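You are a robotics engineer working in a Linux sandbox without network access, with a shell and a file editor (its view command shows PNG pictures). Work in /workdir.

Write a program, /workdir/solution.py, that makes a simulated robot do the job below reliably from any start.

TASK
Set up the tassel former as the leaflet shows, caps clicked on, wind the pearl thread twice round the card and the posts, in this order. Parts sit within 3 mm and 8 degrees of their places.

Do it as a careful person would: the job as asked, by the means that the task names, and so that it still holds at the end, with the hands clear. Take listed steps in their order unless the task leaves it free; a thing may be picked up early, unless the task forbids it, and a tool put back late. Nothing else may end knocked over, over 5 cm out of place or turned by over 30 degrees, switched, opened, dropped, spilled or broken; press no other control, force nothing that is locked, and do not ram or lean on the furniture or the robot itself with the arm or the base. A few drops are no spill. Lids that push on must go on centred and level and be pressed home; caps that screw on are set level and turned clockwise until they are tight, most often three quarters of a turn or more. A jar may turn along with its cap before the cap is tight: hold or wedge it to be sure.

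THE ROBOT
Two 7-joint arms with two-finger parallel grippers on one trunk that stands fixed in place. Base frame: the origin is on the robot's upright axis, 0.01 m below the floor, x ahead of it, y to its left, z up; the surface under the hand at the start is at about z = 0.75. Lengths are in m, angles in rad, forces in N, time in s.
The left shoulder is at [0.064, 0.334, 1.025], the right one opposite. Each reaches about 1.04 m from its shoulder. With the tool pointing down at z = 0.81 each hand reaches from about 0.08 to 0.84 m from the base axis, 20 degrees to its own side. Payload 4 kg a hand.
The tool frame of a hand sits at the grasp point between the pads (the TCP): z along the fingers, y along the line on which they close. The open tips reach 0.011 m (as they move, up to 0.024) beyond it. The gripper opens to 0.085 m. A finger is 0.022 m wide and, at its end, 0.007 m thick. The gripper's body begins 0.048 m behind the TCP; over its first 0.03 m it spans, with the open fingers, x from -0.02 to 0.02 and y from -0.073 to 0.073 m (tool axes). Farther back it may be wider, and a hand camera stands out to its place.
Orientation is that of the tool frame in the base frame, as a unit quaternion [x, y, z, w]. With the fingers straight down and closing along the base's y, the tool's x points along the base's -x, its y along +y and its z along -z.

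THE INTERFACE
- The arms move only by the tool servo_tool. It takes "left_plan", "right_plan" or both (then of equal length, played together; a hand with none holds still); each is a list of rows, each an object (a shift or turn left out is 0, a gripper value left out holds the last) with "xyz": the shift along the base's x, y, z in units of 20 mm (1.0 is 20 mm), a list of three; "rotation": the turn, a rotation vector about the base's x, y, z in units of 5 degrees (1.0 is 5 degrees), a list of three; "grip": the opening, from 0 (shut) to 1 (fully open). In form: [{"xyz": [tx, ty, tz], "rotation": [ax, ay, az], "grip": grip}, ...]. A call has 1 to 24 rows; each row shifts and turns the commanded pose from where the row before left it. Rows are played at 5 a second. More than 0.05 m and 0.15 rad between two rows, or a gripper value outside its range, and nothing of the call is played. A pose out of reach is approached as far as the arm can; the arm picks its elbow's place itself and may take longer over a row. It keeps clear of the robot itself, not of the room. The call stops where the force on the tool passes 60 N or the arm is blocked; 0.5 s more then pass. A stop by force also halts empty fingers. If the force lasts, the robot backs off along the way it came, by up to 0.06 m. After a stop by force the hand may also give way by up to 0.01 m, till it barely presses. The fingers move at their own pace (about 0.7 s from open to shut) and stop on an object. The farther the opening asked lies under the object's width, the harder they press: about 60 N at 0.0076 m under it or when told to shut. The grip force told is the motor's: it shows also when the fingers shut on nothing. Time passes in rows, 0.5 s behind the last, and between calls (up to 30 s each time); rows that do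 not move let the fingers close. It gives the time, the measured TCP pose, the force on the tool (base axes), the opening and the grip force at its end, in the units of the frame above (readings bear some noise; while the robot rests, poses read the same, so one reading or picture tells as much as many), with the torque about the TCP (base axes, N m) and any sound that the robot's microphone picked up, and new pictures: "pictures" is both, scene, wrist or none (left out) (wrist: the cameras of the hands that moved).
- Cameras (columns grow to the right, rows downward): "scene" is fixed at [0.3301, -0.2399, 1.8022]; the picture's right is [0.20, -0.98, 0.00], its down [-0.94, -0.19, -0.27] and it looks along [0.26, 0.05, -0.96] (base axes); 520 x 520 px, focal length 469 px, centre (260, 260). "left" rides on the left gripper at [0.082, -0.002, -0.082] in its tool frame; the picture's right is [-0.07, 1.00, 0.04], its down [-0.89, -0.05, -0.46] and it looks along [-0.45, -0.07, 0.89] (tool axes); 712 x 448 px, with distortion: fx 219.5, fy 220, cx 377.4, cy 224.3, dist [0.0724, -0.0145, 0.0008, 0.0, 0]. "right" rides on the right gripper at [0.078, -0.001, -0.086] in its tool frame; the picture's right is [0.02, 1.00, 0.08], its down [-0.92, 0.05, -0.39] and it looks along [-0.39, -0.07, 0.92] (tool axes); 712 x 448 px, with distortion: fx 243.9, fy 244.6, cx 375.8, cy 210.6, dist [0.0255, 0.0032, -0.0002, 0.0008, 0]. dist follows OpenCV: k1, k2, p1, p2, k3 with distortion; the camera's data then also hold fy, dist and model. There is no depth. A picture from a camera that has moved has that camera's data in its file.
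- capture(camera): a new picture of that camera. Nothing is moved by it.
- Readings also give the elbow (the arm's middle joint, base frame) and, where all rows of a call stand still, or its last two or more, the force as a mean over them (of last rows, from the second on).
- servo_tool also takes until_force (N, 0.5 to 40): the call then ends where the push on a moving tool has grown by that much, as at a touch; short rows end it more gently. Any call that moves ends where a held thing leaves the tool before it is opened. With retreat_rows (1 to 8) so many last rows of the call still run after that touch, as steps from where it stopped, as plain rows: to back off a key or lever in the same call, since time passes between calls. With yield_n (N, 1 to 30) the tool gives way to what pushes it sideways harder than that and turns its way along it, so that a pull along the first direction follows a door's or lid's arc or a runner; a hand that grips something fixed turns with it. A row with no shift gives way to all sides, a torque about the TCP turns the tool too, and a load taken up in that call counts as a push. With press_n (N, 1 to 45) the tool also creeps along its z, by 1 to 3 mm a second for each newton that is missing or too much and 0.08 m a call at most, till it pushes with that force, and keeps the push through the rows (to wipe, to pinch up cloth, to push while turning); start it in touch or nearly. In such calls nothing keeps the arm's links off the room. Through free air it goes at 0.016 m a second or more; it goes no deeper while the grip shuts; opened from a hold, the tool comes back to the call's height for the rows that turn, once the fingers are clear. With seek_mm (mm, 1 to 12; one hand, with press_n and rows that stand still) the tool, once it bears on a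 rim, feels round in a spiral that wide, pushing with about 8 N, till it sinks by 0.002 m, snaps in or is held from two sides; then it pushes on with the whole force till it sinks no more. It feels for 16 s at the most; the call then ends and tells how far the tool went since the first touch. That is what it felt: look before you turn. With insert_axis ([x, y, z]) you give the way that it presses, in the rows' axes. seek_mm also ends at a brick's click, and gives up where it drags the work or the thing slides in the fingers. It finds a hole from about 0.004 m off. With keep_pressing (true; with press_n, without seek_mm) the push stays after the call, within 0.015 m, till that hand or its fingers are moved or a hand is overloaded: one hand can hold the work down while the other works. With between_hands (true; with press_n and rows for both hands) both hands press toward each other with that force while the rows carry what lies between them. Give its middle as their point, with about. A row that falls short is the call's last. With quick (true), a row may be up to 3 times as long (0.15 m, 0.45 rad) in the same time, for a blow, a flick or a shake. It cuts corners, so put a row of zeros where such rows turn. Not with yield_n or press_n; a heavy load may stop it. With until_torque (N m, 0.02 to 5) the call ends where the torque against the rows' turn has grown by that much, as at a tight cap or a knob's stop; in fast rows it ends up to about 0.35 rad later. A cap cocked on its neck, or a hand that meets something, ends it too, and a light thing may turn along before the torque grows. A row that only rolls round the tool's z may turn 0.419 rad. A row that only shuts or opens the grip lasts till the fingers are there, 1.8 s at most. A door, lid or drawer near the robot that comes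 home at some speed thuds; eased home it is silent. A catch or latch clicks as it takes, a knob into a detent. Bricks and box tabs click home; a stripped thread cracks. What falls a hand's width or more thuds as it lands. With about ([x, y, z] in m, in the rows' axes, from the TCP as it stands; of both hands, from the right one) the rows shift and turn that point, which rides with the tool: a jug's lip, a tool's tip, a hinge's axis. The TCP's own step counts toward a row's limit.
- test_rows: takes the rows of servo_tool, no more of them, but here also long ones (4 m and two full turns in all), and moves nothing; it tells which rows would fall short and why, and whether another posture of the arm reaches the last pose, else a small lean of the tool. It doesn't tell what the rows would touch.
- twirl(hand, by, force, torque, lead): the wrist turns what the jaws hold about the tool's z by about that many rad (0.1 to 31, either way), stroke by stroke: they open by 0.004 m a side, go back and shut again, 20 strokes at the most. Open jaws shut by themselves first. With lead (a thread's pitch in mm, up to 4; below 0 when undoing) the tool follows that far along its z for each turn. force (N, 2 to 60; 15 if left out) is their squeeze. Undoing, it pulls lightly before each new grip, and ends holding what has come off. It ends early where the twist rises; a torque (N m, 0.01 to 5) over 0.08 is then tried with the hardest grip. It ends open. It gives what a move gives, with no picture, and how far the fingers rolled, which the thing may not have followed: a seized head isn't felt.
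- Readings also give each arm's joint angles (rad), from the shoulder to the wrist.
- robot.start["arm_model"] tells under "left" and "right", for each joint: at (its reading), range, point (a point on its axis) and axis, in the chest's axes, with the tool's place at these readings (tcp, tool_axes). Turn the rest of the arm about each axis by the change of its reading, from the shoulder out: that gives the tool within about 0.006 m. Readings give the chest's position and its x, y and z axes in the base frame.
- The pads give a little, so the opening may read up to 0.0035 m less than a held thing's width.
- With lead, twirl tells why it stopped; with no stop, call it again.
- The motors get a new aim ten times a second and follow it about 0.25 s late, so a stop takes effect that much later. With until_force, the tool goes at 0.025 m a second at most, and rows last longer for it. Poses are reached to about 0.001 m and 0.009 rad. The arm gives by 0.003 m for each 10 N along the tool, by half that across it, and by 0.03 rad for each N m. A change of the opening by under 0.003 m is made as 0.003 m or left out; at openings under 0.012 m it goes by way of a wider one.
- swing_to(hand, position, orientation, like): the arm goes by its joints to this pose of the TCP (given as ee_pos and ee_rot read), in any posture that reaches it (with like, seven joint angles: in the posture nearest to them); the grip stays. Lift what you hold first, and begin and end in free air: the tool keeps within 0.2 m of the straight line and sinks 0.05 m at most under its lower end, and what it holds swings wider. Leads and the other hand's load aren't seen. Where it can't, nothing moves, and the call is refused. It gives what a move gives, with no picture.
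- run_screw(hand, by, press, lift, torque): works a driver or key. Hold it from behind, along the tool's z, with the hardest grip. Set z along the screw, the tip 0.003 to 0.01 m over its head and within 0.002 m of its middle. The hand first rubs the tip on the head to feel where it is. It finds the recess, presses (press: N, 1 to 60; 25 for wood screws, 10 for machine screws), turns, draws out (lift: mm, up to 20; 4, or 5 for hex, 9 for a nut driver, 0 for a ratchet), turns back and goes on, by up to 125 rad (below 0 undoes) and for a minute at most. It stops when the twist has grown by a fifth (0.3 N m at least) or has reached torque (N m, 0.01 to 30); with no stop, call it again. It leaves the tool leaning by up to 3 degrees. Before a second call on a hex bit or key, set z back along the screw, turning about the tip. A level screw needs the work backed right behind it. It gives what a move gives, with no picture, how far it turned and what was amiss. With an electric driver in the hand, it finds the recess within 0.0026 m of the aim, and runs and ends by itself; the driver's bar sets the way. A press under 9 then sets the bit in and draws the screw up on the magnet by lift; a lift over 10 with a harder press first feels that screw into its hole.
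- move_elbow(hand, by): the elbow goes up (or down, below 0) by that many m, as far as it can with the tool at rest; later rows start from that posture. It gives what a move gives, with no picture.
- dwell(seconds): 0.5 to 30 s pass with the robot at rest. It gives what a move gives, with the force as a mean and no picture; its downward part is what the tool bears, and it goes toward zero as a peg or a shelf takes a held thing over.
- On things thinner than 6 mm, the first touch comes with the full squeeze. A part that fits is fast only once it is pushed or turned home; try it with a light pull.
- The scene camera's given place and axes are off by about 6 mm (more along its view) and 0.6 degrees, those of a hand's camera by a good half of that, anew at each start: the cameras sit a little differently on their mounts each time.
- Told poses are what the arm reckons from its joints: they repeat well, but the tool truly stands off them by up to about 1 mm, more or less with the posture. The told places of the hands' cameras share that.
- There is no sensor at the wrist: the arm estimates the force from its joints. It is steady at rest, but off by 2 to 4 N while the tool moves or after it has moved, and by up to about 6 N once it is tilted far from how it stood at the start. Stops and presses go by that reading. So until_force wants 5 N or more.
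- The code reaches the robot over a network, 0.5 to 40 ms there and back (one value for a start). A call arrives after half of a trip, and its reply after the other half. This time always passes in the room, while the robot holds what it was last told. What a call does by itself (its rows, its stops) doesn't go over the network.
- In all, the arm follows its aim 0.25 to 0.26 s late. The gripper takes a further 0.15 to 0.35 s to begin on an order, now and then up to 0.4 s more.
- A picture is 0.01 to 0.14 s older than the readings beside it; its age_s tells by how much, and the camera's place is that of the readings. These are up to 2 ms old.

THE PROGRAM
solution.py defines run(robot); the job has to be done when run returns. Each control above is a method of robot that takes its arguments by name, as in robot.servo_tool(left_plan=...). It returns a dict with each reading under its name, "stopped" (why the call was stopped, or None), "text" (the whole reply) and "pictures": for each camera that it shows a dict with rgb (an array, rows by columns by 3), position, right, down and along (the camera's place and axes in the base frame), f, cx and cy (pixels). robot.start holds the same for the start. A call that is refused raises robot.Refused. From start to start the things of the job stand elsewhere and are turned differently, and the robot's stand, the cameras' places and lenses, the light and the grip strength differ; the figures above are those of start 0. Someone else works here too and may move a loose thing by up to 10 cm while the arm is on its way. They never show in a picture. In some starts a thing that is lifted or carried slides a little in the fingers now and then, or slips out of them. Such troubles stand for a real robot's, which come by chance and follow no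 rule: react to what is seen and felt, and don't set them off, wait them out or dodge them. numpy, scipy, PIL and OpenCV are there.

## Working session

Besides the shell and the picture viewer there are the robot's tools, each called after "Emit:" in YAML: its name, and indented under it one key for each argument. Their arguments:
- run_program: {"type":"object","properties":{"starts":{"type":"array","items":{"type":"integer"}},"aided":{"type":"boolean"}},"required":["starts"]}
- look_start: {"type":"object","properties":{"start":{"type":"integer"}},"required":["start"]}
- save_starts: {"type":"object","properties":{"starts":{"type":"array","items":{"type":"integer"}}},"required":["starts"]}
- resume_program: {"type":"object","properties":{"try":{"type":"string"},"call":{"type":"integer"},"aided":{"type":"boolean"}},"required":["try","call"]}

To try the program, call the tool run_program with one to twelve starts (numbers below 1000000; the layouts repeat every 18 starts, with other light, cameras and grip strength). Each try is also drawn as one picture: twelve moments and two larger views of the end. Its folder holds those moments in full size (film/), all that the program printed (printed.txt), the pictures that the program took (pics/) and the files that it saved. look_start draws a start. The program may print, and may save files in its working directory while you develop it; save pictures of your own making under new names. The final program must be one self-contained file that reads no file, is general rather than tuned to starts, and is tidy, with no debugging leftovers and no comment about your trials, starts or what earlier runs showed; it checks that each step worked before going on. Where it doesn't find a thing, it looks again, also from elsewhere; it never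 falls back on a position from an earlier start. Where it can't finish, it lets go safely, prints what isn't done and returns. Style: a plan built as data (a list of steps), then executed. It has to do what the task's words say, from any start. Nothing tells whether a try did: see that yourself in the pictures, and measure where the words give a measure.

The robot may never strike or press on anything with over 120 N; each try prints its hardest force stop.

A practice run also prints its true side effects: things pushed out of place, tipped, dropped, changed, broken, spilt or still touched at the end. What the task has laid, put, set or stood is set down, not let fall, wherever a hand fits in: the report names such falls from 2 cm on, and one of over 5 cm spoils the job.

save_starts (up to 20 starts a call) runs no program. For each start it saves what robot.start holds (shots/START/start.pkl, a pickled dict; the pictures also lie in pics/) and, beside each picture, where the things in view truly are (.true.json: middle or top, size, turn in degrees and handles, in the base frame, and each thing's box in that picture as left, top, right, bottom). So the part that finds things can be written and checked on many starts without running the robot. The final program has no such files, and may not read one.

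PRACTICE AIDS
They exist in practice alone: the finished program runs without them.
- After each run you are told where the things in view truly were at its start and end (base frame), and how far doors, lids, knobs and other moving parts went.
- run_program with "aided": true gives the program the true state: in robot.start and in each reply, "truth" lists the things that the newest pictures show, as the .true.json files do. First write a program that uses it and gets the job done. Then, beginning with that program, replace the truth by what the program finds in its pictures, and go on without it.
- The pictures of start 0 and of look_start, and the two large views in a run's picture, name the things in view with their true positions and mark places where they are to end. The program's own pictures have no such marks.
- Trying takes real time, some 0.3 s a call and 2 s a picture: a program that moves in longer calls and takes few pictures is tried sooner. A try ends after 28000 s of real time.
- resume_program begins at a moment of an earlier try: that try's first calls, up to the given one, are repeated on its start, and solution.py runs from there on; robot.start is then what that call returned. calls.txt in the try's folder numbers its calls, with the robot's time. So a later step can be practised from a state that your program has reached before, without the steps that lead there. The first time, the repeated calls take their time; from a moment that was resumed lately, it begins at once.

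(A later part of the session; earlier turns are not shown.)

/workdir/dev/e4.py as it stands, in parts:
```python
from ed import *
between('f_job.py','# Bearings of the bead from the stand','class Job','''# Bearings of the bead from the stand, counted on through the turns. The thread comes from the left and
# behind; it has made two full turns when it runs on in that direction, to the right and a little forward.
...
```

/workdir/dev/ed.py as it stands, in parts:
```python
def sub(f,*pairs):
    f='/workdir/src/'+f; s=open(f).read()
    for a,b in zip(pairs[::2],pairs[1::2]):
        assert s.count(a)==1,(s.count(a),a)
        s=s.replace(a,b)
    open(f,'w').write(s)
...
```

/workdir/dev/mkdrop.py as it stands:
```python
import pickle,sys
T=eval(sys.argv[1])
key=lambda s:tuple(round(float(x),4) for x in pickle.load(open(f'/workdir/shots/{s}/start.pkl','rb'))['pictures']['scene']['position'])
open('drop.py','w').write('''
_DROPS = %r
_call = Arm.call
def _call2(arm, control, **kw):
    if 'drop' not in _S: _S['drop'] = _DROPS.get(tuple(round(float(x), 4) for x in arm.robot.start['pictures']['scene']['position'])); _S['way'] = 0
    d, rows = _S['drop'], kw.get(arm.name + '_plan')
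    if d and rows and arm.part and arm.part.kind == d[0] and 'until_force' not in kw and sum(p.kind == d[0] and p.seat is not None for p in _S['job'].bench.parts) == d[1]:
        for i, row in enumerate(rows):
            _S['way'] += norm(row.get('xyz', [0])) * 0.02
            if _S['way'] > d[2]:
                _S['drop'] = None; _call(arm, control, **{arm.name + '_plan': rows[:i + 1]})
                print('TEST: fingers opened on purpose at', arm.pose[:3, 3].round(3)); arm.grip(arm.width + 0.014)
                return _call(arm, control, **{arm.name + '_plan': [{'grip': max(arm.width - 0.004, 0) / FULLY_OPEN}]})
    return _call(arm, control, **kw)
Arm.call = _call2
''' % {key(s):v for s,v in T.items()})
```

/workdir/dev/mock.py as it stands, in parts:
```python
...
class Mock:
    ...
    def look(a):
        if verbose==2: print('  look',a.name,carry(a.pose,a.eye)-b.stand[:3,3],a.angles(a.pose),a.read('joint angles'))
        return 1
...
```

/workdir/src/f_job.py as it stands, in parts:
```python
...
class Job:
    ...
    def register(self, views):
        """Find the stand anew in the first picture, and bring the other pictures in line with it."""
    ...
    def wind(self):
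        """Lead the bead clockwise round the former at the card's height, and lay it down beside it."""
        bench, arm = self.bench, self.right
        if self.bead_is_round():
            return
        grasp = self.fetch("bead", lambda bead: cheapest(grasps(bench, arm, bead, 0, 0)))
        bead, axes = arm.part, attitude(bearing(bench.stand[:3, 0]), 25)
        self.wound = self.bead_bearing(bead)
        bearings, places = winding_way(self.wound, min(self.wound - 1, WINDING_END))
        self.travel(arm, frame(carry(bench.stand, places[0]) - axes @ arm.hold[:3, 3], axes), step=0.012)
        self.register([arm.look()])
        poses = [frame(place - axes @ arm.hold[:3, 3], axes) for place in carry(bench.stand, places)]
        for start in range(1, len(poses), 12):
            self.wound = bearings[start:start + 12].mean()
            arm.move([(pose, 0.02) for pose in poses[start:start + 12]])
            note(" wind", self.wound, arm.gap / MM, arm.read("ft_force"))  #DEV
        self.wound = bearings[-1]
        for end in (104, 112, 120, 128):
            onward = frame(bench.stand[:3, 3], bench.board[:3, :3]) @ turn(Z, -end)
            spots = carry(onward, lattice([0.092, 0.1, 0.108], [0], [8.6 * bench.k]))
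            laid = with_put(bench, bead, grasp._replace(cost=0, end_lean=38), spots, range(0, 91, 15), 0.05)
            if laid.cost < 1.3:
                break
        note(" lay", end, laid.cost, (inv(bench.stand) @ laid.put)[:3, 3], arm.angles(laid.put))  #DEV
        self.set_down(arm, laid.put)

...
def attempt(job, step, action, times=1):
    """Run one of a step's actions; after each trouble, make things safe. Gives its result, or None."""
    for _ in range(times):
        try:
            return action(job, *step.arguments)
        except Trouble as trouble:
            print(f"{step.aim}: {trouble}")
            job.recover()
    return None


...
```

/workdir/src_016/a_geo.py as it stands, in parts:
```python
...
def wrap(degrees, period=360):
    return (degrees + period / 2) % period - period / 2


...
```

View /workdir/v/a.png

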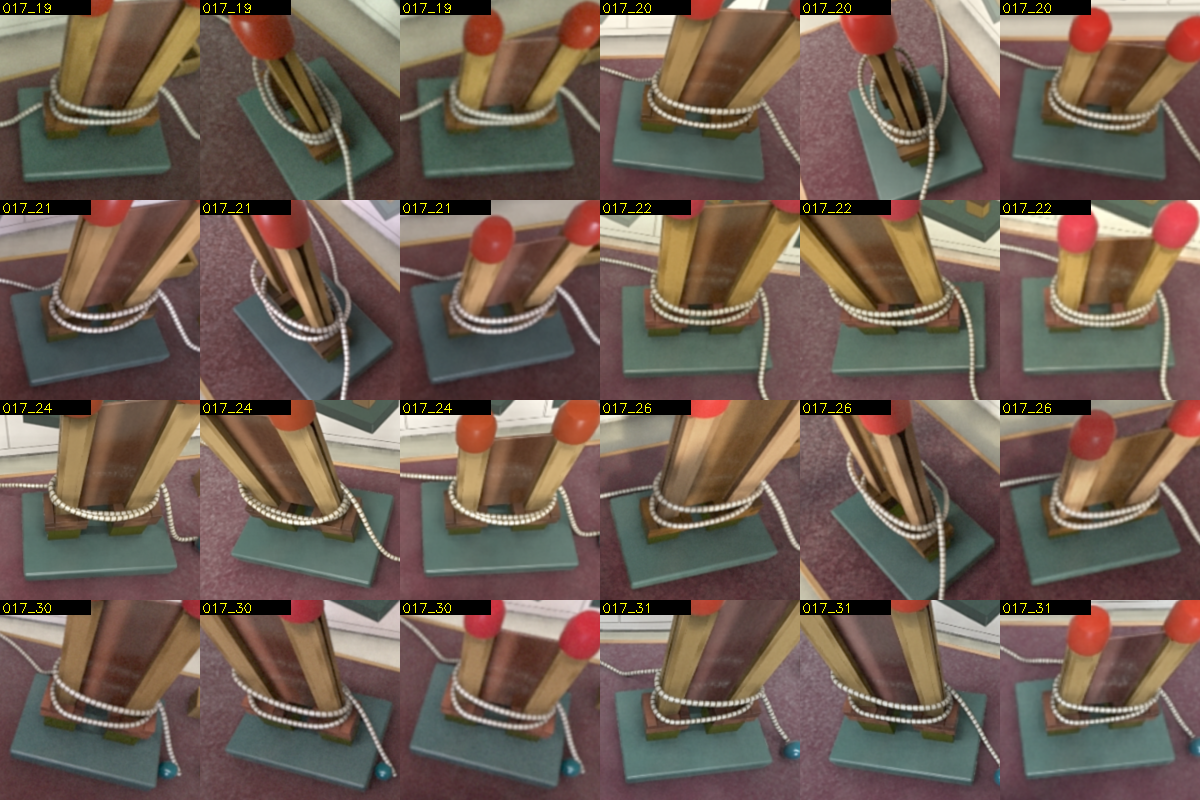

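```bash
cd /workdir/dev && cat > e5.py <<'E'
from ed import *
sub('f_job.py','''        self.register([arm.look()])
''','''        if abs(wrap(self.wound)) > 50:  # from behind the former, the gripper hides the stand
            self.register([arm.look()])
''','range(0, 91, 15), 0.05)','range(-15, 46, 15), 0.05)',
'        except Trouble as trouble:\n            print','        except (Trouble, ValueError) as trouble:\n            print')
E
python3 e5.py && sed -i "s/^                print('TEST/                if len(d) > 3: arm.go(nudged(arm.pose, np.r_[0, 0, 0, d[3]] * DEG))\n                print('TEST/" mkdrop.py && python3 mkdrop.py "{29:('post',0,.08,(0,-25,0)),34:('post',1,.14,(0,25,0)),50:('post',0,.07,(25,-10,0)),2:('post',1,.1,(-20,-20,0))}" && python3 build.py drop.py && tail -8 drop.py
```

```text
            _S['way'] += norm(row.get('xyz', [0])) * 0.02
            if _S['way'] > d[2]:
                _S['drop'] = None; _call(arm, control, **{arm.name + '_plan': rows[:i + 1]})
                if len(d) > 3: arm.go(nudged(arm.pose, np.r_[0, 0, 0, d[3]] * DEG))
                print('TEST: fingers opened on purpose at', arm.pose[:3, 3].round(3)); arm.grip(arm.width + 0.014)
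                return _call(arm, control, **{arm.name + '_plan': [{'grip': max(arm.width - 0.004, 0) / FULLY_OPEN}]})
    return _call(arm, control, **kw)
Arm.call = _call2
```

Emit:
run_program:
  starts: [29,34,50,2,113,114,115,116,117,118,119,120]
  aided: true

```text
start 29: the program ran to its end; ended at 801 s after 351 calls; force stops 0; side effects: none; picture: runs/018_start29/film.png
truly, at the start (base frame, m): grooved post middle [0.755, -0.217, 0.799], turned 95.0 degrees; post collar middle [0.595, 0.005, 0.748], turned -7.0 degrees; grooved post middle [0.751, -0.302, 0.799], turned 89.0 degrees; post collar middle [0.55, -0.1, 0.738], turned 159.0 degrees; laminate former card middle [0.682, -0.27, 0.78], turned -91.0 degrees; red post cap middle [0.599, -0.303, 0.751], turned 81.0 degrees; red post cap middle [0.711, -0.399, 0.741], turned 48.0 degrees; pearl thread middle [0.745, 0.311, 0.738]; card top [0.701, -0.078, 0.816], turned 103.0 degrees; winding stand middle [0.708, -0.105, 0.759], turned -77.0 degrees; maroon winding board middle [0.689, -0.111, 0.746], turned -91.0 degrees
truly, at the end (base frame, m): grooved post middle [0.702, -0.078, 0.815], turned -77.0 degrees; post collar middle [0.714, -0.133, 0.782], turned -77.0 degrees; grooved post middle [0.715, -0.132, 0.815], turned 103.0 degrees; post collar middle [0.702, -0.078, 0.782], turned 103.0 degrees; laminate former card middle [0.708, -0.105, 0.826], turned -77.0 degrees; red post cap middle [0.714, -0.132, 0.873], turned 148.0 degrees; red post cap middle [0.702, -0.078, 0.873], turned 109.0 degrees; pearl thread middle [0.732, 0.014, 0.768]; card top [0.702, -0.078, 0.816], turned 103.0 degrees; pink kurti middle [0.695, -0.644, 0.764], its own corners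 (two of the hem, then the upper outer ends) [[0.693, -0.565, 0.734], [0.699, -0.637, 0.734], [0.596, -0.691, 0.734], [0.774, -0.591, 0.734]], the middle of its top edge [0.671, -0.728, 0.738], 20% lying open; teal end bead middle [0.676, -0.202, 0.75], turned 34.0 degrees
TEST: fingers opened on purpose at [ 0.764 -0.158  0.883]
right post in its socket: the post slipped out of the fingers
The former is set up and the thread is wound twice round it.

start 34: the program ran to its end; ended at 839 s after 353 calls; force stops 0; side effects: none; picture: runs/018_start34/film.png
truly, at the start (base frame, m): grooved post middle [0.688, -0.286, 0.805], turned 90.0 degrees; post collar middle [0.638, 0.111, 0.745], turned 19.0 degrees; grooved post middle [0.668, -0.36, 0.805], turned 99.0 degrees; post collar middle [0.573, -0.012, 0.755], turned -80.0 degrees; laminate former card middle [0.619, -0.317, 0.786], turned -90.0 degrees; red post cap middle [0.529, -0.19, 0.757], turned 109.0 degrees; red post cap middle [0.549, -0.08, 0.757], turned 136.0 degrees; pearl thread middle [0.75, 0.294, 0.743]; card top [0.633, -0.108, 0.822], turned 86.0 degrees; pink kurti middle [0.637, -0.698, 0.771], its own corners (two of the hem, then the upper outer ends) [[0.631, -0.619, 0.741], [0.64, -0.691, 0.741], [0.539, -0.748, 0.741], [0.713, -0.643, 0.741]], the middle of its top edge [0.614, -0.783, 0.745], 20% lying open; winding stand middle [0.631, -0.136, 0.766], turned -94.0 degrees; maroon winding board middle [0.623, -0.16, 0.753], turned -90.0 degrees; brass bush middle [0.733, -0.005, 1.398], turned -90.0 degrees
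truly, at the end (base frame, m): grooved post middle [0.63, -0.163, 0.82], turned 86.0 degrees; post collar middle [0.634, -0.109, 0.788], turned -94.0 degrees; grooved post middle [0.634, -0.109, 0.82], turned 86.0 degrees; post collar middle [0.629, -0.163, 0.788], turned -95.0 degrees; laminate former card middle [0.631, -0.136, 0.831], turned -94.0 degrees; red post cap middle [0.63, -0.163, 0.878], turned 146.0 degrees; red post cap middle [0.634, -0.109, 0.878], turned -179.0 degrees; pearl thread middle [0.708, -0.023, 0.774]; card top [0.634, -0.108, 0.822], turned 86.0 degrees; teal end bead middle [0.594, -0.233, 0.757], turned -126.0 degrees; pink kurti middle [0.637, -0.698, 0.771], its own corners (two of the hem, then the upper outer ends) [[0.631, -0.619, 0.741], [0.64, -0.691, 0.741], [0.539, -0.748, 0.741], [0.713, -0.643, 0.741]], the middle of its top edge [0.614, -0.783, 0.745], 20% lying open; maroon winding board middle [0.624, -0.16, 0.753], turned -90.0 degrees; winding stand middle [0.632, -0.136, 0.766], turned -94.0 degrees
TEST: fingers opened on purpose at [ 0.714 -0.246  0.887]
left post in its socket: the post slipped out of the fingers
The former is set up and the thread is wound twice round it.

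start 50: the program ran to its end; ended at 830 s after 351 calls; force stops 0; side effects: none; picture: runs/018_start50/film.png
truly, at the start (base frame, m): grooved post middle [0.681, -0.345, 0.809], turned 92.0 degrees; post collar middle [0.565, -0.015, 0.758], turned -175.0 degrees; grooved post middle [0.694, -0.411, 0.809], turned 84.0 degrees; post collar middle [0.581, 0.073, 0.748], turned -63.0 degrees; laminate former card middle [0.629, -0.374, 0.79], turned -96.0 degrees; red post cap middle [0.531, -0.463, 0.751], turned 135.0 degrees; red post cap middle [0.504, -0.152, 0.751], turned 145.0 degrees; pearl thread middle [0.786, 0.216, 0.748]; card top [0.668, -0.176, 0.826], turned 90.0 degrees; teal end bead middle [0.628, 0.144, 0.751], turned -165.0 degrees; maroon winding board middle [0.649, -0.216, 0.756], turned -96.0 degrees
truly, at the end (base frame, m): grooved post middle [0.669, -0.176, 0.824], turned 89.0 degrees; post collar middle [0.669, -0.177, 0.792], turned 89.0 degrees; grooved post middle [0.669, -0.232, 0.824], turned 89.0 degrees; post collar middle [0.668, -0.232, 0.792], turned -90.0 degrees; laminate former card middle [0.668, -0.204, 0.835], turned -89.0 degrees; red post cap middle [0.669, -0.232, 0.882], turned 149.0 degrees; red post cap middle [0.726, -0.055, 0.763], turned 112.0 degrees; pearl thread middle [0.786, 0.216, 0.748]; card top [0.669, -0.176, 0.826], turned 90.0 degrees; teal end bead middle [0.628, 0.144, 0.751], turned -165.0 degrees; maroon winding board middle [0.649, -0.216, 0.756], turned -96.0 degrees; pink kurti middle [0.61, -0.748, 0.774], its own corners (two of the hem, then the upper outer ends) [[0.614, -0.669, 0.744], [0.614, -0.742, 0.744], [0.507, -0.786, 0.744], [0.692, -0.702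, 0.744]], the middle of its top edge [0.578, -0.829, 0.747], 20% lying open; winding stand middle [0.669, -0.204, 0.769], turned -90.0 degrees
TEST: fingers opened on purpose at [ 0.668 -0.29   0.894]
right post in its socket: the post slipped out of the fingers
cap clicked on the left post: the cap is no longer under the hand
cap clicked on the left post: the fingers cannot get at the cap
cap clicked on the left post: the fingers cannot get at the cap
cap clicked on the left post: the fingers cannot get at the cap
cap clicked on the left post: the fingers cannot get at the cap
cap clicked on the left post: the fingers cannot get at the cap
Not done: cap clicked on the left post; thread wound twice round the finished former

start 2: the program ran to its end; ended at 794 s after 338 calls; force stops 0; side effects: none; picture: runs/018_start2/film.png
truly, at the start (base frame, m): grooved post middle [0.673, -0.264, 0.8], turned 86.0 degrees; post collar middle [0.58, 0.04, 0.749], turned 84.0 degrees; grooved post middle [0.669, -0.325, 0.8], turned 86.0 degrees; post collar middle [0.487, -0.022, 0.739], turned -68.0 degrees; laminate former card middle [0.602, -0.29, 0.781], turned -94.0 degrees; red post cap middle [0.531, -0.11, 0.751], turned 33.0 degrees; red post cap middle [0.525, -0.412, 0.742], turned 81.0 degrees; pearl thread middle [0.761, 0.244, 0.737]; card top [0.631, -0.083, 0.817], turned 79.0 degrees; pink kurti middle [0.599, -0.666, 0.765], its own corners (two of the hem, then the upper outer ends) [[0.599, -0.586, 0.735], [0.603, -0.659, 0.735], [0.497, -0.708, 0.735], [0.679, -0.616, 0.735]], the middle of its top edge [0.57, -0.748, 0.739], 20% lying open; winding stand middle [0.625, -0.11, 0.76], turned -101.0 degrees; maroon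 winding board middle [0.616, -0.133, 0.747], turned -94.0 degrees; yellow thumb nut middle [0.722, -0.345, 1.39], turned 86.0 degrees
truly, at the end (base frame, m): grooved post middle [0.62, -0.137, 0.815], turned 79.0 degrees; post collar middle [0.62, -0.138, 0.783], turned 78.0 degrees; grooved post middle [0.63, -0.083, 0.815], turned -101.0 degrees; post collar middle [0.631, -0.083, 0.783], turned -101.0 degrees; laminate former card middle [0.625, -0.111, 0.826], turned -101.0 degrees; red post cap middle [0.62, -0.137, 0.873], turned 71.0 degrees; red post cap middle [0.63, -0.084, 0.873], turned 150.0 degrees; pearl thread middle [0.704, -0.029, 0.766]; card top [0.631, -0.083, 0.817], turned 79.0 degrees; pink kurti middle [0.599, -0.666, 0.765], its own corners (two of the hem, then the upper outer ends) [[0.599, -0.586, 0.735], [0.603, -0.659, 0.735], [0.497, -0.708, 0.735], [0.679, -0.616, 0.735]], the middle of its top edge [0.57, -0.748, 0.739], 20% lying open; teal end bead middle [0.601, -0.212, 0.751], turned 63.0 degrees; maroon winding board middle [0.616, -0.133, 0.747], turned -94.0 degrees
TEST: fingers opened on purpose at [ 0.699 -0.244  0.879]
left post in its socket: the post slipped out of the fingers
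The former is set up and the thread is wound twice round it.

start 113: the program ran to its end; ended at 687 s after 290 calls; force stops 0; side effects: none; picture: runs/018_start113/film.png
truly, at the start (base frame, m): grooved post middle [0.721, -0.301, 0.814], turned 102.0 degrees; post collar middle [0.572, 0.047, 0.759], turned 112.0 degrees; grooved post middle [0.685, -0.402, 0.814], turned 84.0 degrees; post collar middle [0.586, -0.015, 0.761], turned -67.0 degrees; laminate former card middle [0.642, -0.354, 0.794], turned -97.0 degrees; red post cap middle [0.528, -0.463, 0.754], turned 84.0 degrees; red post cap middle [0.546, -0.073, 0.754], turned 60.0 degrees; pearl thread middle [0.913, 0.178, 0.748]; card top [0.688, -0.172, 0.831], turned 73.0 degrees; winding stand middle [0.679, -0.2, 0.772], turned -107.0 degrees; maroon winding board middle [0.665, -0.191, 0.759], turned -97.0 degrees; yellow thumb nut middle [0.767, -0.348, 1.402], turned 83.0 degrees
truly, at the end (base frame, m): grooved post middle [0.671, -0.227, 0.83], turned 73.0 degrees; post collar middle [0.688, -0.172, 0.796], turned 73.0 degrees; grooved post middle [0.688, -0.172, 0.83], turned 73.0 degrees; post collar middle [0.671, -0.228, 0.796], turned -107.0 degrees; laminate former card middle [0.679, -0.2, 0.841], turned -107.0 degrees; red post cap middle [0.671, -0.227, 0.89], turned 132.0 degrees; red post cap middle [0.688, -0.173, 0.89], turned 144.0 degrees; pearl thread middle [0.762, -0.097, 0.78]; card top [0.688, -0.172, 0.831], turned 73.0 degrees; teal end bead middle [0.635, -0.292, 0.763], turned -105.0 degrees; pink kurti middle [0.622, -0.722, 0.777], its own corners (two of the hem, then the upper outer ends) [[0.627, -0.643, 0.746], [0.627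, -0.716, 0.746], [0.519, -0.76, 0.746], [0.705, -0.677, 0.746]], the middle of its top edge [0.59, -0.803, 0.75], 20% lying open; winding stand middle [0.679, -0.2, 0.772], turned -107.0 degrees; maroon winding board middle [0.665, -0.19, 0.759], turned -97.0 degrees
The former is set up and the thread is wound twice round it.

start 114: the program ran to its end; ended at 731 s after 305 calls; force stops 0; side effects: none; picture: runs/018_start114/film.png
truly, at the start (base frame, m): grooved post middle [0.704, -0.286, 0.806], turned 74.0 degrees; post collar middle [0.678, 0.093, 0.751], turned 139.0 degrees; grooved post middle [0.727, -0.344, 0.806], turned 89.0 degrees; post collar middle [0.53, -0.288, 0.75], turned -67.0 degrees; laminate former card middle [0.658, -0.312, 0.787], turned -91.0 degrees; red post cap middle [0.595, -0.183, 0.757], turned 62.0 degrees; red post cap middle [0.686, -0.405, 0.748], turned 171.0 degrees; pearl thread middle [0.726, 0.164, 0.743]; card top [0.688, -0.124, 0.823], turned 88.0 degrees; teal end bead middle [0.634, 0.253, 0.749], turned 129.0 degrees; pink kurti middle [0.671, -0.685, 0.771], its own corners (two of the hem, then the upper outer ends) [[0.668, -0.605, 0.741], [0.675, -0.678, 0.74], [0.571, -0.732, 0.74], [0.749, -0.632, 0.74]], the middle of its top edge [0.646, -0.768, 0.744], 20% lying open; winding stand middle [0.687, -0.152, 0.766], turned -92.0 degrees; maroon winding board middle [0.665, -0.151, 0.752], turned -91.0 degrees; reel holder middle [0.86, 0.162, 0.762], turned -77.0 degrees
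truly, at the end (base frame, m): grooved post middle [0.686, -0.18, 0.822], turned 88.0 degrees; post collar middle [0.686, -0.18, 0.789], turned 87.0 degrees; grooved post middle [0.688, -0.124, 0.822], turned 88.0 degrees; post collar middle [0.688, -0.124, 0.789], turned -93.0 degrees; laminate former card middle [0.687, -0.152, 0.833], turned -92.0 degrees; red post cap middle [0.686, -0.18, 0.88], turned 135.0 degrees; red post cap middle [0.688, -0.125, 0.881], turned 154.0 degrees; pearl thread middle [0.732, -0.044, 0.776]; card top [0.688, -0.124, 0.823], turned 88.0 degrees; teal end bead middle [0.659, -0.248, 0.756], turned 4.0 degrees; pink kurti middle [0.671, -0.685, 0.771], its own corners (two of the hem, then the upper outer ends) [[0.668, -0.605, 0.741], [0.675, -0.678, 0.74], [0.571, -0.732, 0.74], [0.749, -0.632, 0.74]], the middle of its top edge [0.646, -0.768, 0.744], 20% lying open; maroon winding board middle [0.665, -0.151, 0.752], turned -91.0 degrees; winding stand middle [0.687, -0.152, 0.766], turned -92.0 degrees
collar on the left post: the collar is no longer under the hand
The former is set up and the thread is wound twice round it.

start 115: the program ran to its end; ended at 673 s after 283 calls; force stops 0; side effects: none; picture: runs/018_start115/film.png
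truly, at the start (base frame, m): grooved post middle [0.729, -0.201, 0.811], turned 89.0 degrees; post collar middle [0.571, -0.165, 0.761], turned -65.0 degrees; grooved post middle [0.735, -0.234, 0.811], turned 100.0 degrees; post collar middle [0.58, 0.187, 0.751], turned -98.0 degrees; laminate former card middle [0.661, -0.231, 0.792], turned -91.0 degrees; red post cap middle [0.728, -0.391, 0.754], turned -98.0 degrees; red post cap middle [0.643, -0.355, 0.754], turned -3.0 degrees; pearl thread middle [0.779, 0.29, 0.749]; card top [0.666, -0.064, 0.828], turned 95.0 degrees; teal end bead middle [0.601, 0.337, 0.755], turned 128.0 degrees; winding stand middle [0.669, -0.092, 0.772], turned -85.0 degrees; maroon winding board middle [0.666, -0.074, 0.759], turned -91.0 degrees
truly, at the end (base frame, m): grooved post middle [0.671, -0.119, 0.826], turned 95.0 degrees; post collar middle [0.667, -0.064, 0.794], turned -85.0 degrees; grooved post middle [0.667, -0.064, 0.826], turned 95.0 degrees; post collar middle [0.671, -0.119, 0.794], turned -85.0 degrees; laminate former card middle [0.669, -0.092, 0.837], turned -85.0 degrees; red post cap middle [0.667, -0.065, 0.884], turned 4.0 degrees; red post cap middle [0.671, -0.119, 0.884], turned 59.0 degrees; pearl thread middle [0.728, 0.011, 0.778]; card top [0.667, -0.064, 0.828], turned 95.0 degrees; pink kurti middle [0.727, -0.63, 0.777], its own corners (two of the hem, then the upper outer ends) [[0.717, -0.552, 0.747], [0.73, -0.623, 0.747], [0.632, -0.686, 0.747], [0.8, -0.571, 0.747]], the middle of its top edge [0.71, -0.716, 0.751], 20% lying open; teal end bead middle [0.627, -0.19, 0.763], turned -8.0 degrees
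The former is set up and the thread is wound twice round it.

start 116: the program ran to its end; ended at 809 s after 336 calls; force stops 0; side effects: none; picture: runs/018_start116/film.png
truly, at the start (base frame, m): grooved post middle [0.708, -0.287, 0.816], turned 89.0 degrees; post collar middle [0.576, 0.067, 0.762], turned -109.0 degrees; grooved post middle [0.711, -0.351, 0.816], turned 92.0 degrees; post collar middle [0.511, -0.232, 0.76], turned -75.0 degrees; laminate former card middle [0.637, -0.322, 0.796], turned -88.0 degrees; red post cap middle [0.526, -0.348, 0.765], turned 157.0 degrees; red post cap middle [0.527, -0.141, 0.765], turned -152.0 degrees; pearl thread middle [0.726, 0.212, 0.751]; card top [0.625, -0.129, 0.833], turned 94.0 degrees; winding stand middle [0.626, -0.159, 0.774], turned -86.0 degrees; maroon winding board middle [0.634, -0.156, 0.76], turned -88.0 degrees; teal end bead middle [0.631, 0.262, 0.756], turned -11.0 degrees
truly, at the end (base frame, m): grooved post middle [0.629, -0.187, 0.832], turned 94.0 degrees; post collar middle [0.625, -0.129, 0.798], turned -87.0 degrees; grooved post middle [0.625, -0.129, 0.832], turned 94.0 degrees; post collar middle [0.628, -0.188, 0.798], turned -87.0 degrees; laminate former card middle [0.627, -0.158, 0.843], turned -87.0 degrees; red post cap middle [0.629, -0.187, 0.893], turned -161.0 degrees; red post cap middle [0.625, -0.13, 0.892], turned -131.0 degrees; pearl thread middle [0.677, -0.048, 0.784]; card top [0.625, -0.129, 0.833], turned 94.0 degrees; teal end bead middle [0.591, -0.267, 0.764], turned -50.0 degrees; pink kurti middle [0.675, -0.688, 0.778], its own corners (two of the hem, then the upper outer ends) [[0.667, -0.609, 0.748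], [0.678, -0.681, 0.747], [0.578, -0.741, 0.747], [0.749, -0.63, 0.747]], the middle of its top edge [0.655, -0.773, 0.751], 20% lying open; winding stand middle [0.627, -0.159, 0.774], turned -86.0 degrees; maroon winding board middle [0.634, -0.156, 0.76], turned -88.0 degrees
collar on the right post: the collar slipped out of the fingers
collar on the left post: the collar slipped out of the fingers
The former is set up and the thread is wound twice round it.

start 117: the program ran to its end; ended at 737 s after 292 calls; force stops 0; side effects: none; picture: runs/018_start117/film.png
truly, at the start (base frame, m): grooved post middle [0.699, -0.367, 0.803], turned 92.0 degrees; post collar middle [0.573, 0.049, 0.74], turned 78.0 degrees; grooved post middle [0.701, -0.431, 0.803], turned 92.0 degrees; post collar middle [0.493, -0.194, 0.746], turned 8.0 degrees; laminate former card middle [0.628, -0.401, 0.783], turned -88.0 degrees; red post cap middle [0.561, -0.488, 0.743], turned 156.0 degrees; red post cap middle [0.498, -0.331, 0.743], turned -2.0 degrees; pearl thread middle [0.682, 0.109, 0.739]; card top [0.614, -0.217, 0.82], turned 102.0 degrees; teal end bead middle [0.533, 0.159, 0.742], turned 145.0 degrees; winding stand middle [0.62, -0.245, 0.762], turned -78.0 degrees; maroon winding board middle [0.626, -0.237, 0.748], turned -88.0 degrees
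truly, at the end (base frame, m): grooved post middle [0.626, -0.273, 0.819], turned 102.0 degrees; post collar middle [0.626, -0.274, 0.785], turned 102.0 degrees; grooved post middle [0.614, -0.217, 0.819], turned 102.0 degrees; post collar middle [0.614, -0.217, 0.785], turned -78.0 degrees; laminate former card middle [0.62, -0.245, 0.83], turned -78.0 degrees; red post cap middle [0.614, -0.217, 0.879], turned -33.0 degrees; red post cap middle [0.626, -0.273, 0.879], turned 35.0 degrees; pearl thread middle [0.671, -0.132, 0.769]; card top [0.614, -0.216, 0.82], turned 102.0 degrees; teal end bead middle [0.596, -0.344, 0.751], turned 140.0 degrees; winding stand middle [0.62, -0.245, 0.762], turned -78.0 degrees; maroon winding board middle [0.626, -0.236, 0.748], turned -88.0 degrees; pink kurti middle [0.661, -0.769, 0.766], its own corners (two of the hem, then the upper outer ends) [[0.654, -0.69, 0.736], [0.664, -0.762, 0.735], [0.564, -0.821, 0.735], [0.736, -0.712, 0.735]], the middle of its top edge [0.64, -0.853, 0.739], 20% lying open
The former is set up and the thread is wound twice round it.

start 118: the program ran to its end; ended at 729 s after 298 calls; force stops 0; side effects: none; picture: runs/018_start118/film.png
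truly, at the start (base frame, m): grooved post middle [0.674, -0.28, 0.818], turned 87.0 degrees; post collar middle [0.514, -0.087, 0.765], turned 91.0 degrees; grooved post middle [0.651, -0.337, 0.818], turned 85.0 degrees; post collar middle [0.532, -0.202, 0.765], turned 154.0 degrees; laminate former card middle [0.601, -0.309, 0.798], turned -93.0 degrees; red post cap middle [0.493, -0.262, 0.768], turned 125.0 degrees; red post cap middle [0.516, -0.411, 0.758], turned -171.0 degrees; pearl thread middle [0.733, 0.293, 0.755]; card top [0.624, -0.099, 0.835], turned 73.0 degrees; winding stand middle [0.615, -0.127, 0.777], turned -107.0 degrees; maroon winding board middle [0.613, -0.145, 0.763], turned -93.0 degrees; reel holder middle [0.811, 0.197, 0.772], turned -107.0 degrees; teal end bead middle [0.703, 0.358, 0.759], turned 114.0 degrees; yellow thumb nut middle [0.718, -0.416, 1.406], turned 87.0 degrees; pink kurti middle [0.603, -0.678, 0.781], its own corners (two of the hem, then the upper outer ends) [[0.603, -0.599, 0.751], [0.607, -0.672, 0.751], [0.502, -0.722, 0.75], [0.683, -0.628, 0.75]], the middle of its top edge [0.575, -0.761, 0.754], 20% lying open; yellow thumb nut middle [0.722, -0.356, 1.406], turned 87.0 degrees
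truly, at the end (base frame, m): grooved post middle [0.624, -0.1, 0.834], turned 73.0 degrees; post collar middle [0.607, -0.154, 0.8], turned 73.0 degrees; grooved post middle [0.607, -0.154, 0.833], turned 73.0 degrees; post collar middle [0.624, -0.099, 0.8], turned 73.0 degrees; laminate former card middle [0.615, -0.127, 0.845], turned -106.0 degrees; red post cap middle [0.607, -0.154, 0.893], turned 127.0 degrees; red post cap middle [0.623, -0.1, 0.894], turned -127.0 degrees; pearl thread middle [0.655, -0.015, 0.786]; card top [0.624, -0.099, 0.835], turned 73.0 degrees; pink kurti middle [0.603, -0.678, 0.781], its own corners (two of the hem, then the upper outer ends) [[0.603, -0.599, 0.751], [0.607, -0.672, 0.751], [0.502, -0.722, 0.75], [0.683, -0.628, 0.75]], the middle of its top edge [0.575, -0.761, 0.754], 20% lying open; teal end bead middle [0.583, -0.226, 0.768], turned 83.0 degrees; maroon winding board middle [0.614, -0.145, 0.763], turned -93.0 degrees; winding stand middle [0.616, -0.127, 0.777], turned -107.0 degrees; reel holder middle [0.811, 0.197, 0.772], turned -107.0 degrees
The former is set up and the thread is wound twice round it.

start 119: the program ran to its end; ended at 689 s after 299 calls; force stops 0; side effects: none; picture: runs/018_start119/film.png
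truly, at the start (base frame, m): grooved post middle [0.755, -0.217, 0.799], turned 95.0 degrees; post collar middle [0.595, 0.005, 0.748], turned -7.0 degrees; grooved post middle [0.751, -0.302, 0.799], turned 89.0 degrees; post collar middle [0.55, -0.1, 0.738], turned 159.0 degrees; laminate former card middle [0.682, -0.27, 0.78], turned -91.0 degrees; red post cap middle [0.599, -0.303, 0.751], turned 81.0 degrees; red post cap middle [0.711, -0.399, 0.741], turned 48.0 degrees; pearl thread middle [0.745, 0.311, 0.738]; card top [0.701, -0.078, 0.816], turned 103.0 degrees; maroon winding board middle [0.689, -0.111, 0.746], turned -91.0 degrees; winding stand middle [0.708, -0.105, 0.759], turned -77.0 degrees
truly, at the end (base frame, m): grooved post middle [0.715, -0.132, 0.815], turned 103.0 degrees; post collar middle [0.714, -0.133, 0.782], turned -77.0 degrees; grooved post middle [0.702, -0.078, 0.815], turned 103.0 degrees; post collar middle [0.702, -0.078, 0.782], turned 103.0 degrees; laminate former card middle [0.708, -0.105, 0.826], turned -77.0 degrees; red post cap middle [0.715, -0.132, 0.873], turned 101.0 degrees; red post cap middle [0.702, -0.078, 0.873], turned 124.0 degrees; pearl thread middle [0.732, 0.012, 0.769]; card top [0.702, -0.078, 0.816], turned 103.0 degrees; pink kurti middle [0.695, -0.644, 0.764], its own corners (two of the hem, then the upper outer ends) [[0.693, -0.565, 0.734], [0.699, -0.637, 0.734], [0.596, -0.691, 0.734], [0.774, -0.591, 0.734]], the middle of its top edge [0.671, -0.728, 0.738], 20% lying open; teal end bead middle [0.665, -0.213, 0.75], turned -173.0 degrees
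The former is set up and the thread is wound twice round it.

start 120: the program ran to its end; ended at 675 s after 290 calls; force stops 0; side effects: none; picture: runs/018_start120/film.png
truly, at the start (base frame, m): grooved post middle [0.767, -0.304, 0.806], turned 84.0 degrees; post collar middle [0.663, 0.121, 0.743], turned -15.0 degrees; grooved post middle [0.761, -0.368, 0.806], turned 84.0 degrees; post collar middle [0.621, -0.155, 0.753], turned -46.0 degrees; laminate former card middle [0.693, -0.329, 0.786], turned -96.0 degrees; red post cap middle [0.751, -0.425, 0.746], turned 146.0 degrees; red post cap middle [0.629, -0.328, 0.756], turned -111.0 degrees; pearl thread middle [0.927, 0.275, 0.74]; card top [0.719, -0.158, 0.823], turned 86.0 degrees; winding stand middle [0.717, -0.187, 0.764], turned -94.0 degrees; maroon winding board middle [0.713, -0.165, 0.751], turned -96.0 degrees
truly, at the end (base frame, m): grooved post middle [0.715, -0.216, 0.822], turned 86.0 degrees; post collar middle [0.719, -0.158, 0.788], turned -95.0 degrees; grooved post middle [0.719, -0.159, 0.822], turned 86.0 degrees; post collar middle [0.714, -0.216, 0.788], turned -95.0 degrees; laminate former card middle [0.717, -0.187, 0.833], turned -95.0 degrees; red post cap middle [0.719, -0.159, 0.882], turned 156.0 degrees; red post cap middle [0.715, -0.216, 0.882], turned -57.0 degrees; pearl thread middle [0.784, -0.082, 0.772]; card top [0.719, -0.158, 0.823], turned 86.0 degrees; teal end bead middle [0.663, -0.278, 0.754], turned -37.0 degrees; pink kurti middle [0.677, -0.698, 0.769], its own corners (two of the hem, then the upper outer ends) [[0.68, -0.618, 0.738], [0.681, -0.691, 0.738], [0.574, -0.736, 0.738], [0.759, -0.651, 0.738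]], the middle of its top edge [0.645, -0.779, 0.742], 20% lying open; winding stand middle [0.717, -0.187, 0.764], turned -94.0 degrees
The former is set up and the thread is wound twice round it.
```

```bash
cd /workdir; ls; cat runs/018_start50/log.txt | cut -c1-220 | head -120
```

```text
dev
pics
runs
shots
solution.py
src
src_014
src_015
src_016
start0
v
#0 == find the things
#23 stand <0.4 -0.7 -1.1 y-0 t0/0> scale 0.95 [-4.8 3.9 -4.6]
#23 survey post [0.84 0.77 0.80 0.71 0.17] <0.1 -0.5 -0.5 y-0 t0/0>
#23 survey post [0.81 0.72 0.17 0.15 0.04] <0.2 -0.8 -0.3 y-0 t0/0>
#23 survey cap [0.97 0.92 0.55] <0.3 -0.1 -0.2 y-0 t1/0>
#23 survey cap [0.64 0.55] <-0.4 1.0 1.4 y-0 t2/180>
#23 survey collar [0.85 0.69 0.72 0.65 0.23] <0.4 -0.9 -0.7 y-1 t1/0>
#23 survey collar [0.69 0.65 0.23 0.11 0.11] <0.1 -0.1 -1.1 y-0 t0/0>
#36 offset [0.50 -0.20 -2.1]
#36 survey bead [0.79 0.65 -0.11 -0.16] <0.3 -0.6 -0.3 y-0 t93/67>
#37 == right post in its socket
#41 inspect post [0.94] <0.3 -0.7 0.2 y-0 t0/0>
#41  plan True right 0.07 [1.61 30.0 0.13] 29.9 31.0 0
#43  over <0.2 -0.7 0.2 y0 t0/0> [0.55]
#45  gap 17.2 17.0 [-0.09 -1.05 0.67]
#48 !! TEST: fingers opened on purpose at [0.67 -0.29 0.89]
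#50 !! right post in its socket: the post slipped out of the fingers
#57  register <0.9 -0.7 -1.0 y-0 t0/0> [0.87 0.64]
#57  SEATED post <4.2 91.6 56.2 y0 t1/98> [0.54 -0.44 -0.12] [-0.49]
#61 inspect post [0.96] <0.5 -1.1 -0.4 y-1 t0/0>
#61  plan True right 0.11 [-6.5 30.0 0.03] 29.8 31.0 0
#63  over <0.4 -1.2 -0.4 y-0 t0/0> [0.38]
#65  gap 16.8 17.0 [0.40 -0.39 0.18]
#70 watch [-0.09 0.16 0.23] [-50.0 56.1 -0.03] 0.54
#71  register <0.9 -0.6 -1.0 y-0 t0/0> [0.57 0.82]
#71  held [-0.02 -0.00 0.26] [-0.09 -0.17 -0.05] <1.0 -1.0 -1.0 y-0 t0/0> [0.35 0.64]
#73  lower [0 0] 6 left 0.07 entry 18.9 [0.13 0.11] [-2.1 -0.70 4.7]
#81  register <0.6 -0.9 -0.8 y-0 t0/0> [0.87 0.62]
#81  SEATED post <0.2 -1.2 0.0 y0 t0/0> [-0.19 -0.13 0.54] [0.91]
#81 == left post in its socket
#87 hunt post [1.08 0.74 0.75 0.60 0.16 0.06] <0.4 -1.5 -0.3 y0 t97/98>
#91 inspect post [0.66 1.14] <0.4 -1.5 -0.1 y-1 t97/98>
#91  plan False right 6.6 [68.6 25.0 2.7] 17.5 27.2 0
#94  over <0.4 -1.4 -0.1 y-1 t97/98> [1.06]
#96  gap 13.2 13.2 [0.34 0.56 0.28]
#109 inspect post [0.64 1.16] <-0.1 0.3 -0.5 y20 t90/90>
#109  plan True left 5.0 [-60.3 50.0 0.73] -39.9 27.2 0
#113  over <0.0 0.6 -0.5 y20 t90/90> [1.14]
#115  gap 13.2 13.2 [0.07 0.92 0.13]
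#120 watch [-0.12 -0.14 0.27] [49.2 50.0 0.31] 0.95
#121  register <1.3 -0.2 -1.1 y-0 t0/0> [0.92 0.65]
#121  held [0.19 0.54 0.87] [-0.29 0.18 -0.04] <0.4 -0.6 -1.4 y0 t0/0> [0.76 0.85]
#124  register <1.0 -0.8 -1.3 y-0 t0/0> [0.91 0.64]
#124  held [0.08 -0.14 0.51] [0.07 -0.09 0.14] <0.3 -0.0 -1.6 y0 t0/0> [0.82 0.85]
#126  lower [0 0] 6 left -0.30 entry 18.9 [-0.05 -0.02] [-2.8 1.80 7.3]
#135  register <0.9 -1.1 -1.2 y-0 t0/0> [0.71 0.75]
#135  SEATED post <0.4 -1.2 -0.7 y0 t0/0> [0.23 -0.20 0.19] [0.79]
#135 == collar on the right post
#139 inspect collar [0.86] <0.5 -0.8 -0.6 y-1 t0/0>
#139  plan True right 1.26 [26.2 40.0 -0.38] 40.2 49.2 0
#141  over <0.5 -0.8 -0.6 y-1 t0/0> [0.87]
#143  gap 35.2 35.2 [-0.39 0.21 -0.02]
#147 watch [-0.09 0.16 0.23] [-50.1 56.0 -0.03] 0.25
#148  register <0.7 -0.6 -1.1 y-1 t0/0> [0.31 0.54]
#148  held [-0.23 0.03 0.18] [0.01 -0.77 0.08] <0.1 -0.9 -1.4 y-1 t0/1> [0.76 0.25]
#151  lower [0 0] 6 left 0.22 entry 86.9 [-0.11 0.05] [-0.40 0.30 6.8]
#159  register <0.7 -1.0 -1.0 y-0 t0/0> [0.72 0.63]
#159  SEATED collar <0.1 -1.3 -1.5 y-0 t0/0> [-0.38 -0.16 -0.13] [0.47]
#159 == collar on the left post
#163 inspect collar [0.66] <0.4 -0.3 -1.2 y-1 t1/0>
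#163  plan True right 1.47 [94.4 40.0 1.19] 40.4 49.2 0
#166  over <0.1 -0.2 -1.2 y-1 t1/0> [0.67]
#168  gap 35.2 35.2 [0.15 -0.17 -0.19]
#174 watch [-0.03 0.18 0.25] [-50.0 49.6 0.19] 0.23
#175  register <0.3 -1.1 -1.0 y-0 t0/0> [0.29 0.69]
#175  held [0.01 0.23 0.11] [0.02 -0.79 -0.09] <-0.2 -0.6 -0.8 y1 t1/1> [0.76 0.20]
#178  lower [0 0] 6 left 0.61 entry 86.9 [0.62 -0.70] [-2.6 -0.90 5.3]
#185  register <1.1 -1.1 -0.9 y-0 t0/0> [0.76 0.69]
#185  SEATED collar <0.6 -0.4 -1.3 y-0 t1/0> [0.27 -0.40 -0.04] [0.49]
#185 == card in the grooves
#191 inspect card [0.63] <0.6 -0.3 -1.1 y-1 t2/3>
#191  plan True right 0.92 [83.4 25.0 1.68] 24.8 15.9 0
#194  over <0.6 -0.4 -1.1 y-0 t2/3> [0.22]
#196  gap 2.0 1.89 [-0.70 -0.14 -0.72]
#202 watch [-0.18 0.03 0.21] [-10.2 74.1 -0.20] 0.90
#203  register <-0.2 -0.4 -0.9 y-0 t0/0> [0.59 0.79]
#203  held [0.33 0.59 0.55] [-0.33 -0.51 -0.45] <0.6 -0.0 -1.2 y0 t1/0> [0.21 0.78]
#205  lower [0 0] 6 left -0.27 entry 75.6 [0.36 0.09] [-0.30 0.00 5.3]
#216  register <0.3 -1.0 -0.7 y-0 t0/0> [0.68 0.69]
#216  SEATED card <1.4 -3.1 -1.3 y1 t1/0> [0.07 -2.1 -0.74] [0.52]
#216  gap [0.00 0.00]
#216 == cap clicked on the right post
#223 inspect cap [0.77 0.72 0.79 1.07 1.07] <1.3 -0.4 0.0 y-0 t161/180>
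#223  plan False right 5.1 [-4.5 -15.0 -4.8] 56.9 36.7 0
#226  over <0.8 -0.8 0.0 y-0 t161/180> [0.53]
#228  gap 22.4 22.7 [0.02 -0.30 0.10]
#242 inspect cap [0.95 0.89 0.79 0.82 0.82] <0.3 -0.4 -0.9 y-0 t1/0>
#242  plan True right 1.06 [59.7 15.0 -0.35] 15.6 36.7 0
#244  over <0.4 -0.3 -0.6 y-0 t1/0> [0.84]
#246  gap 22.0 22.7 [-0.43 -0.18 -0.45]
#251 watch [-0.09 0.16 0.27] [-49.9 49.9 0.04] 0.44
#252  register <-0.2 -1.0 -0.8 y-0 t0/0> [0.69 0.64]
#252  held [0.12 -0.02 1.01] [0.20 -0.71 0.13] <-0.4 -0.2 -1.9 y-0 t1/1> [0.78 0.42]
#254  lower [0 0] 6 left 1.13 entry 8.5 [0.80 0.48] [-0.90 0.40 1.50]
#259    heard/stop snap None
#259  press True [1.79 1.30 0.18] [-1.50 -2.0 25.4] None
#268  register <0.2 -0.7 -0.7 y-0 t0/0> [0.67 0.67]
#268  SEATED cap <0.3 -0.8 -1.1 y-0 t0/0> [0.17 0.09 0.17] [1.03]
#268 == cap clicked on the left post
#274 inspect cap [0.88 0.84 1.16 1.22 1.19] <0.0 -1.6 0.6 y0 t157/161>
#274  plan False right 5.0 [-38.1 -15.0 -0.00] 51.8 36.7 0
#277  over <-76.9 2.2 -1.4 y-0 t157/90> [-0.63]
#277 !! cap clicked on the left post: the cap is no longer under the hand
#284  register <0.3 -1.0 -0.7 y-0 t0/0> [0.64 0.66]
#284  SEATED cap <0.1 54.9 -0.5 y-0 t1/0> [-0.24 -0.22 0.71] [-0.37]
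#290 inspect cap [-0.51 -0.52 -0.59 -0.63 -0.65] <-80.6 -7.5 -0.5 y-0 t92/90>
#290  search [1.00 0.74 0.69 0.87 0.75] <-1.5 -0.7 -0.5 y0 t94/90>
#296 inspect cap [0.81 0.98 0.70 0.71 0.71] <-0.8 0.1 -0.6 y0 t88/90>
#296 !! cap clicked on the left post: the fingers cannot get at the cap
#302  register <0.1 -0.6 -0.7 y-0 t0/0> [0.62 0.67]
#302  SEATED cap <0.1 55.6 -0.4 y-0 t0/0> [-0.10 0.02 0.83] [-0.39]
#308 inspect cap [0.80 0.94 0.70 0.75 0.71] <0.2 -0.5 -1.6 y0 t87/90>
#308 !! cap clicked on the left post: the fingers cannot get at the cap
#314  register <0.1 -0.9 -0.7 y-0 t0/0> [0.64 0.68]
#314  SEATED cap <0.9 54.5 -1.9 y-0 t1/0> [0.65 -0.77 -0.71] [-0.40]
#320 inspect cap [0.78 0.95 0.72 0.76 0.66] <0.3 -0.7 -1.6 y0 t86/90>
#320 !! cap clicked on the left post: the fingers cannot get at the cap
#326  register <0.3 -0.7 -0.7 y-0 t0/0> [0.64 0.66]
#326  SEATED cap <0.8 55.2 -2.1 y-0 t1/0> [0.38 -0.23 -0.94] [-0.39]
#332 inspect cap [0.82 0.97 0.71 0.74 0.67] <-0.7 -0.0 -1.0 y0 t86/90>
```

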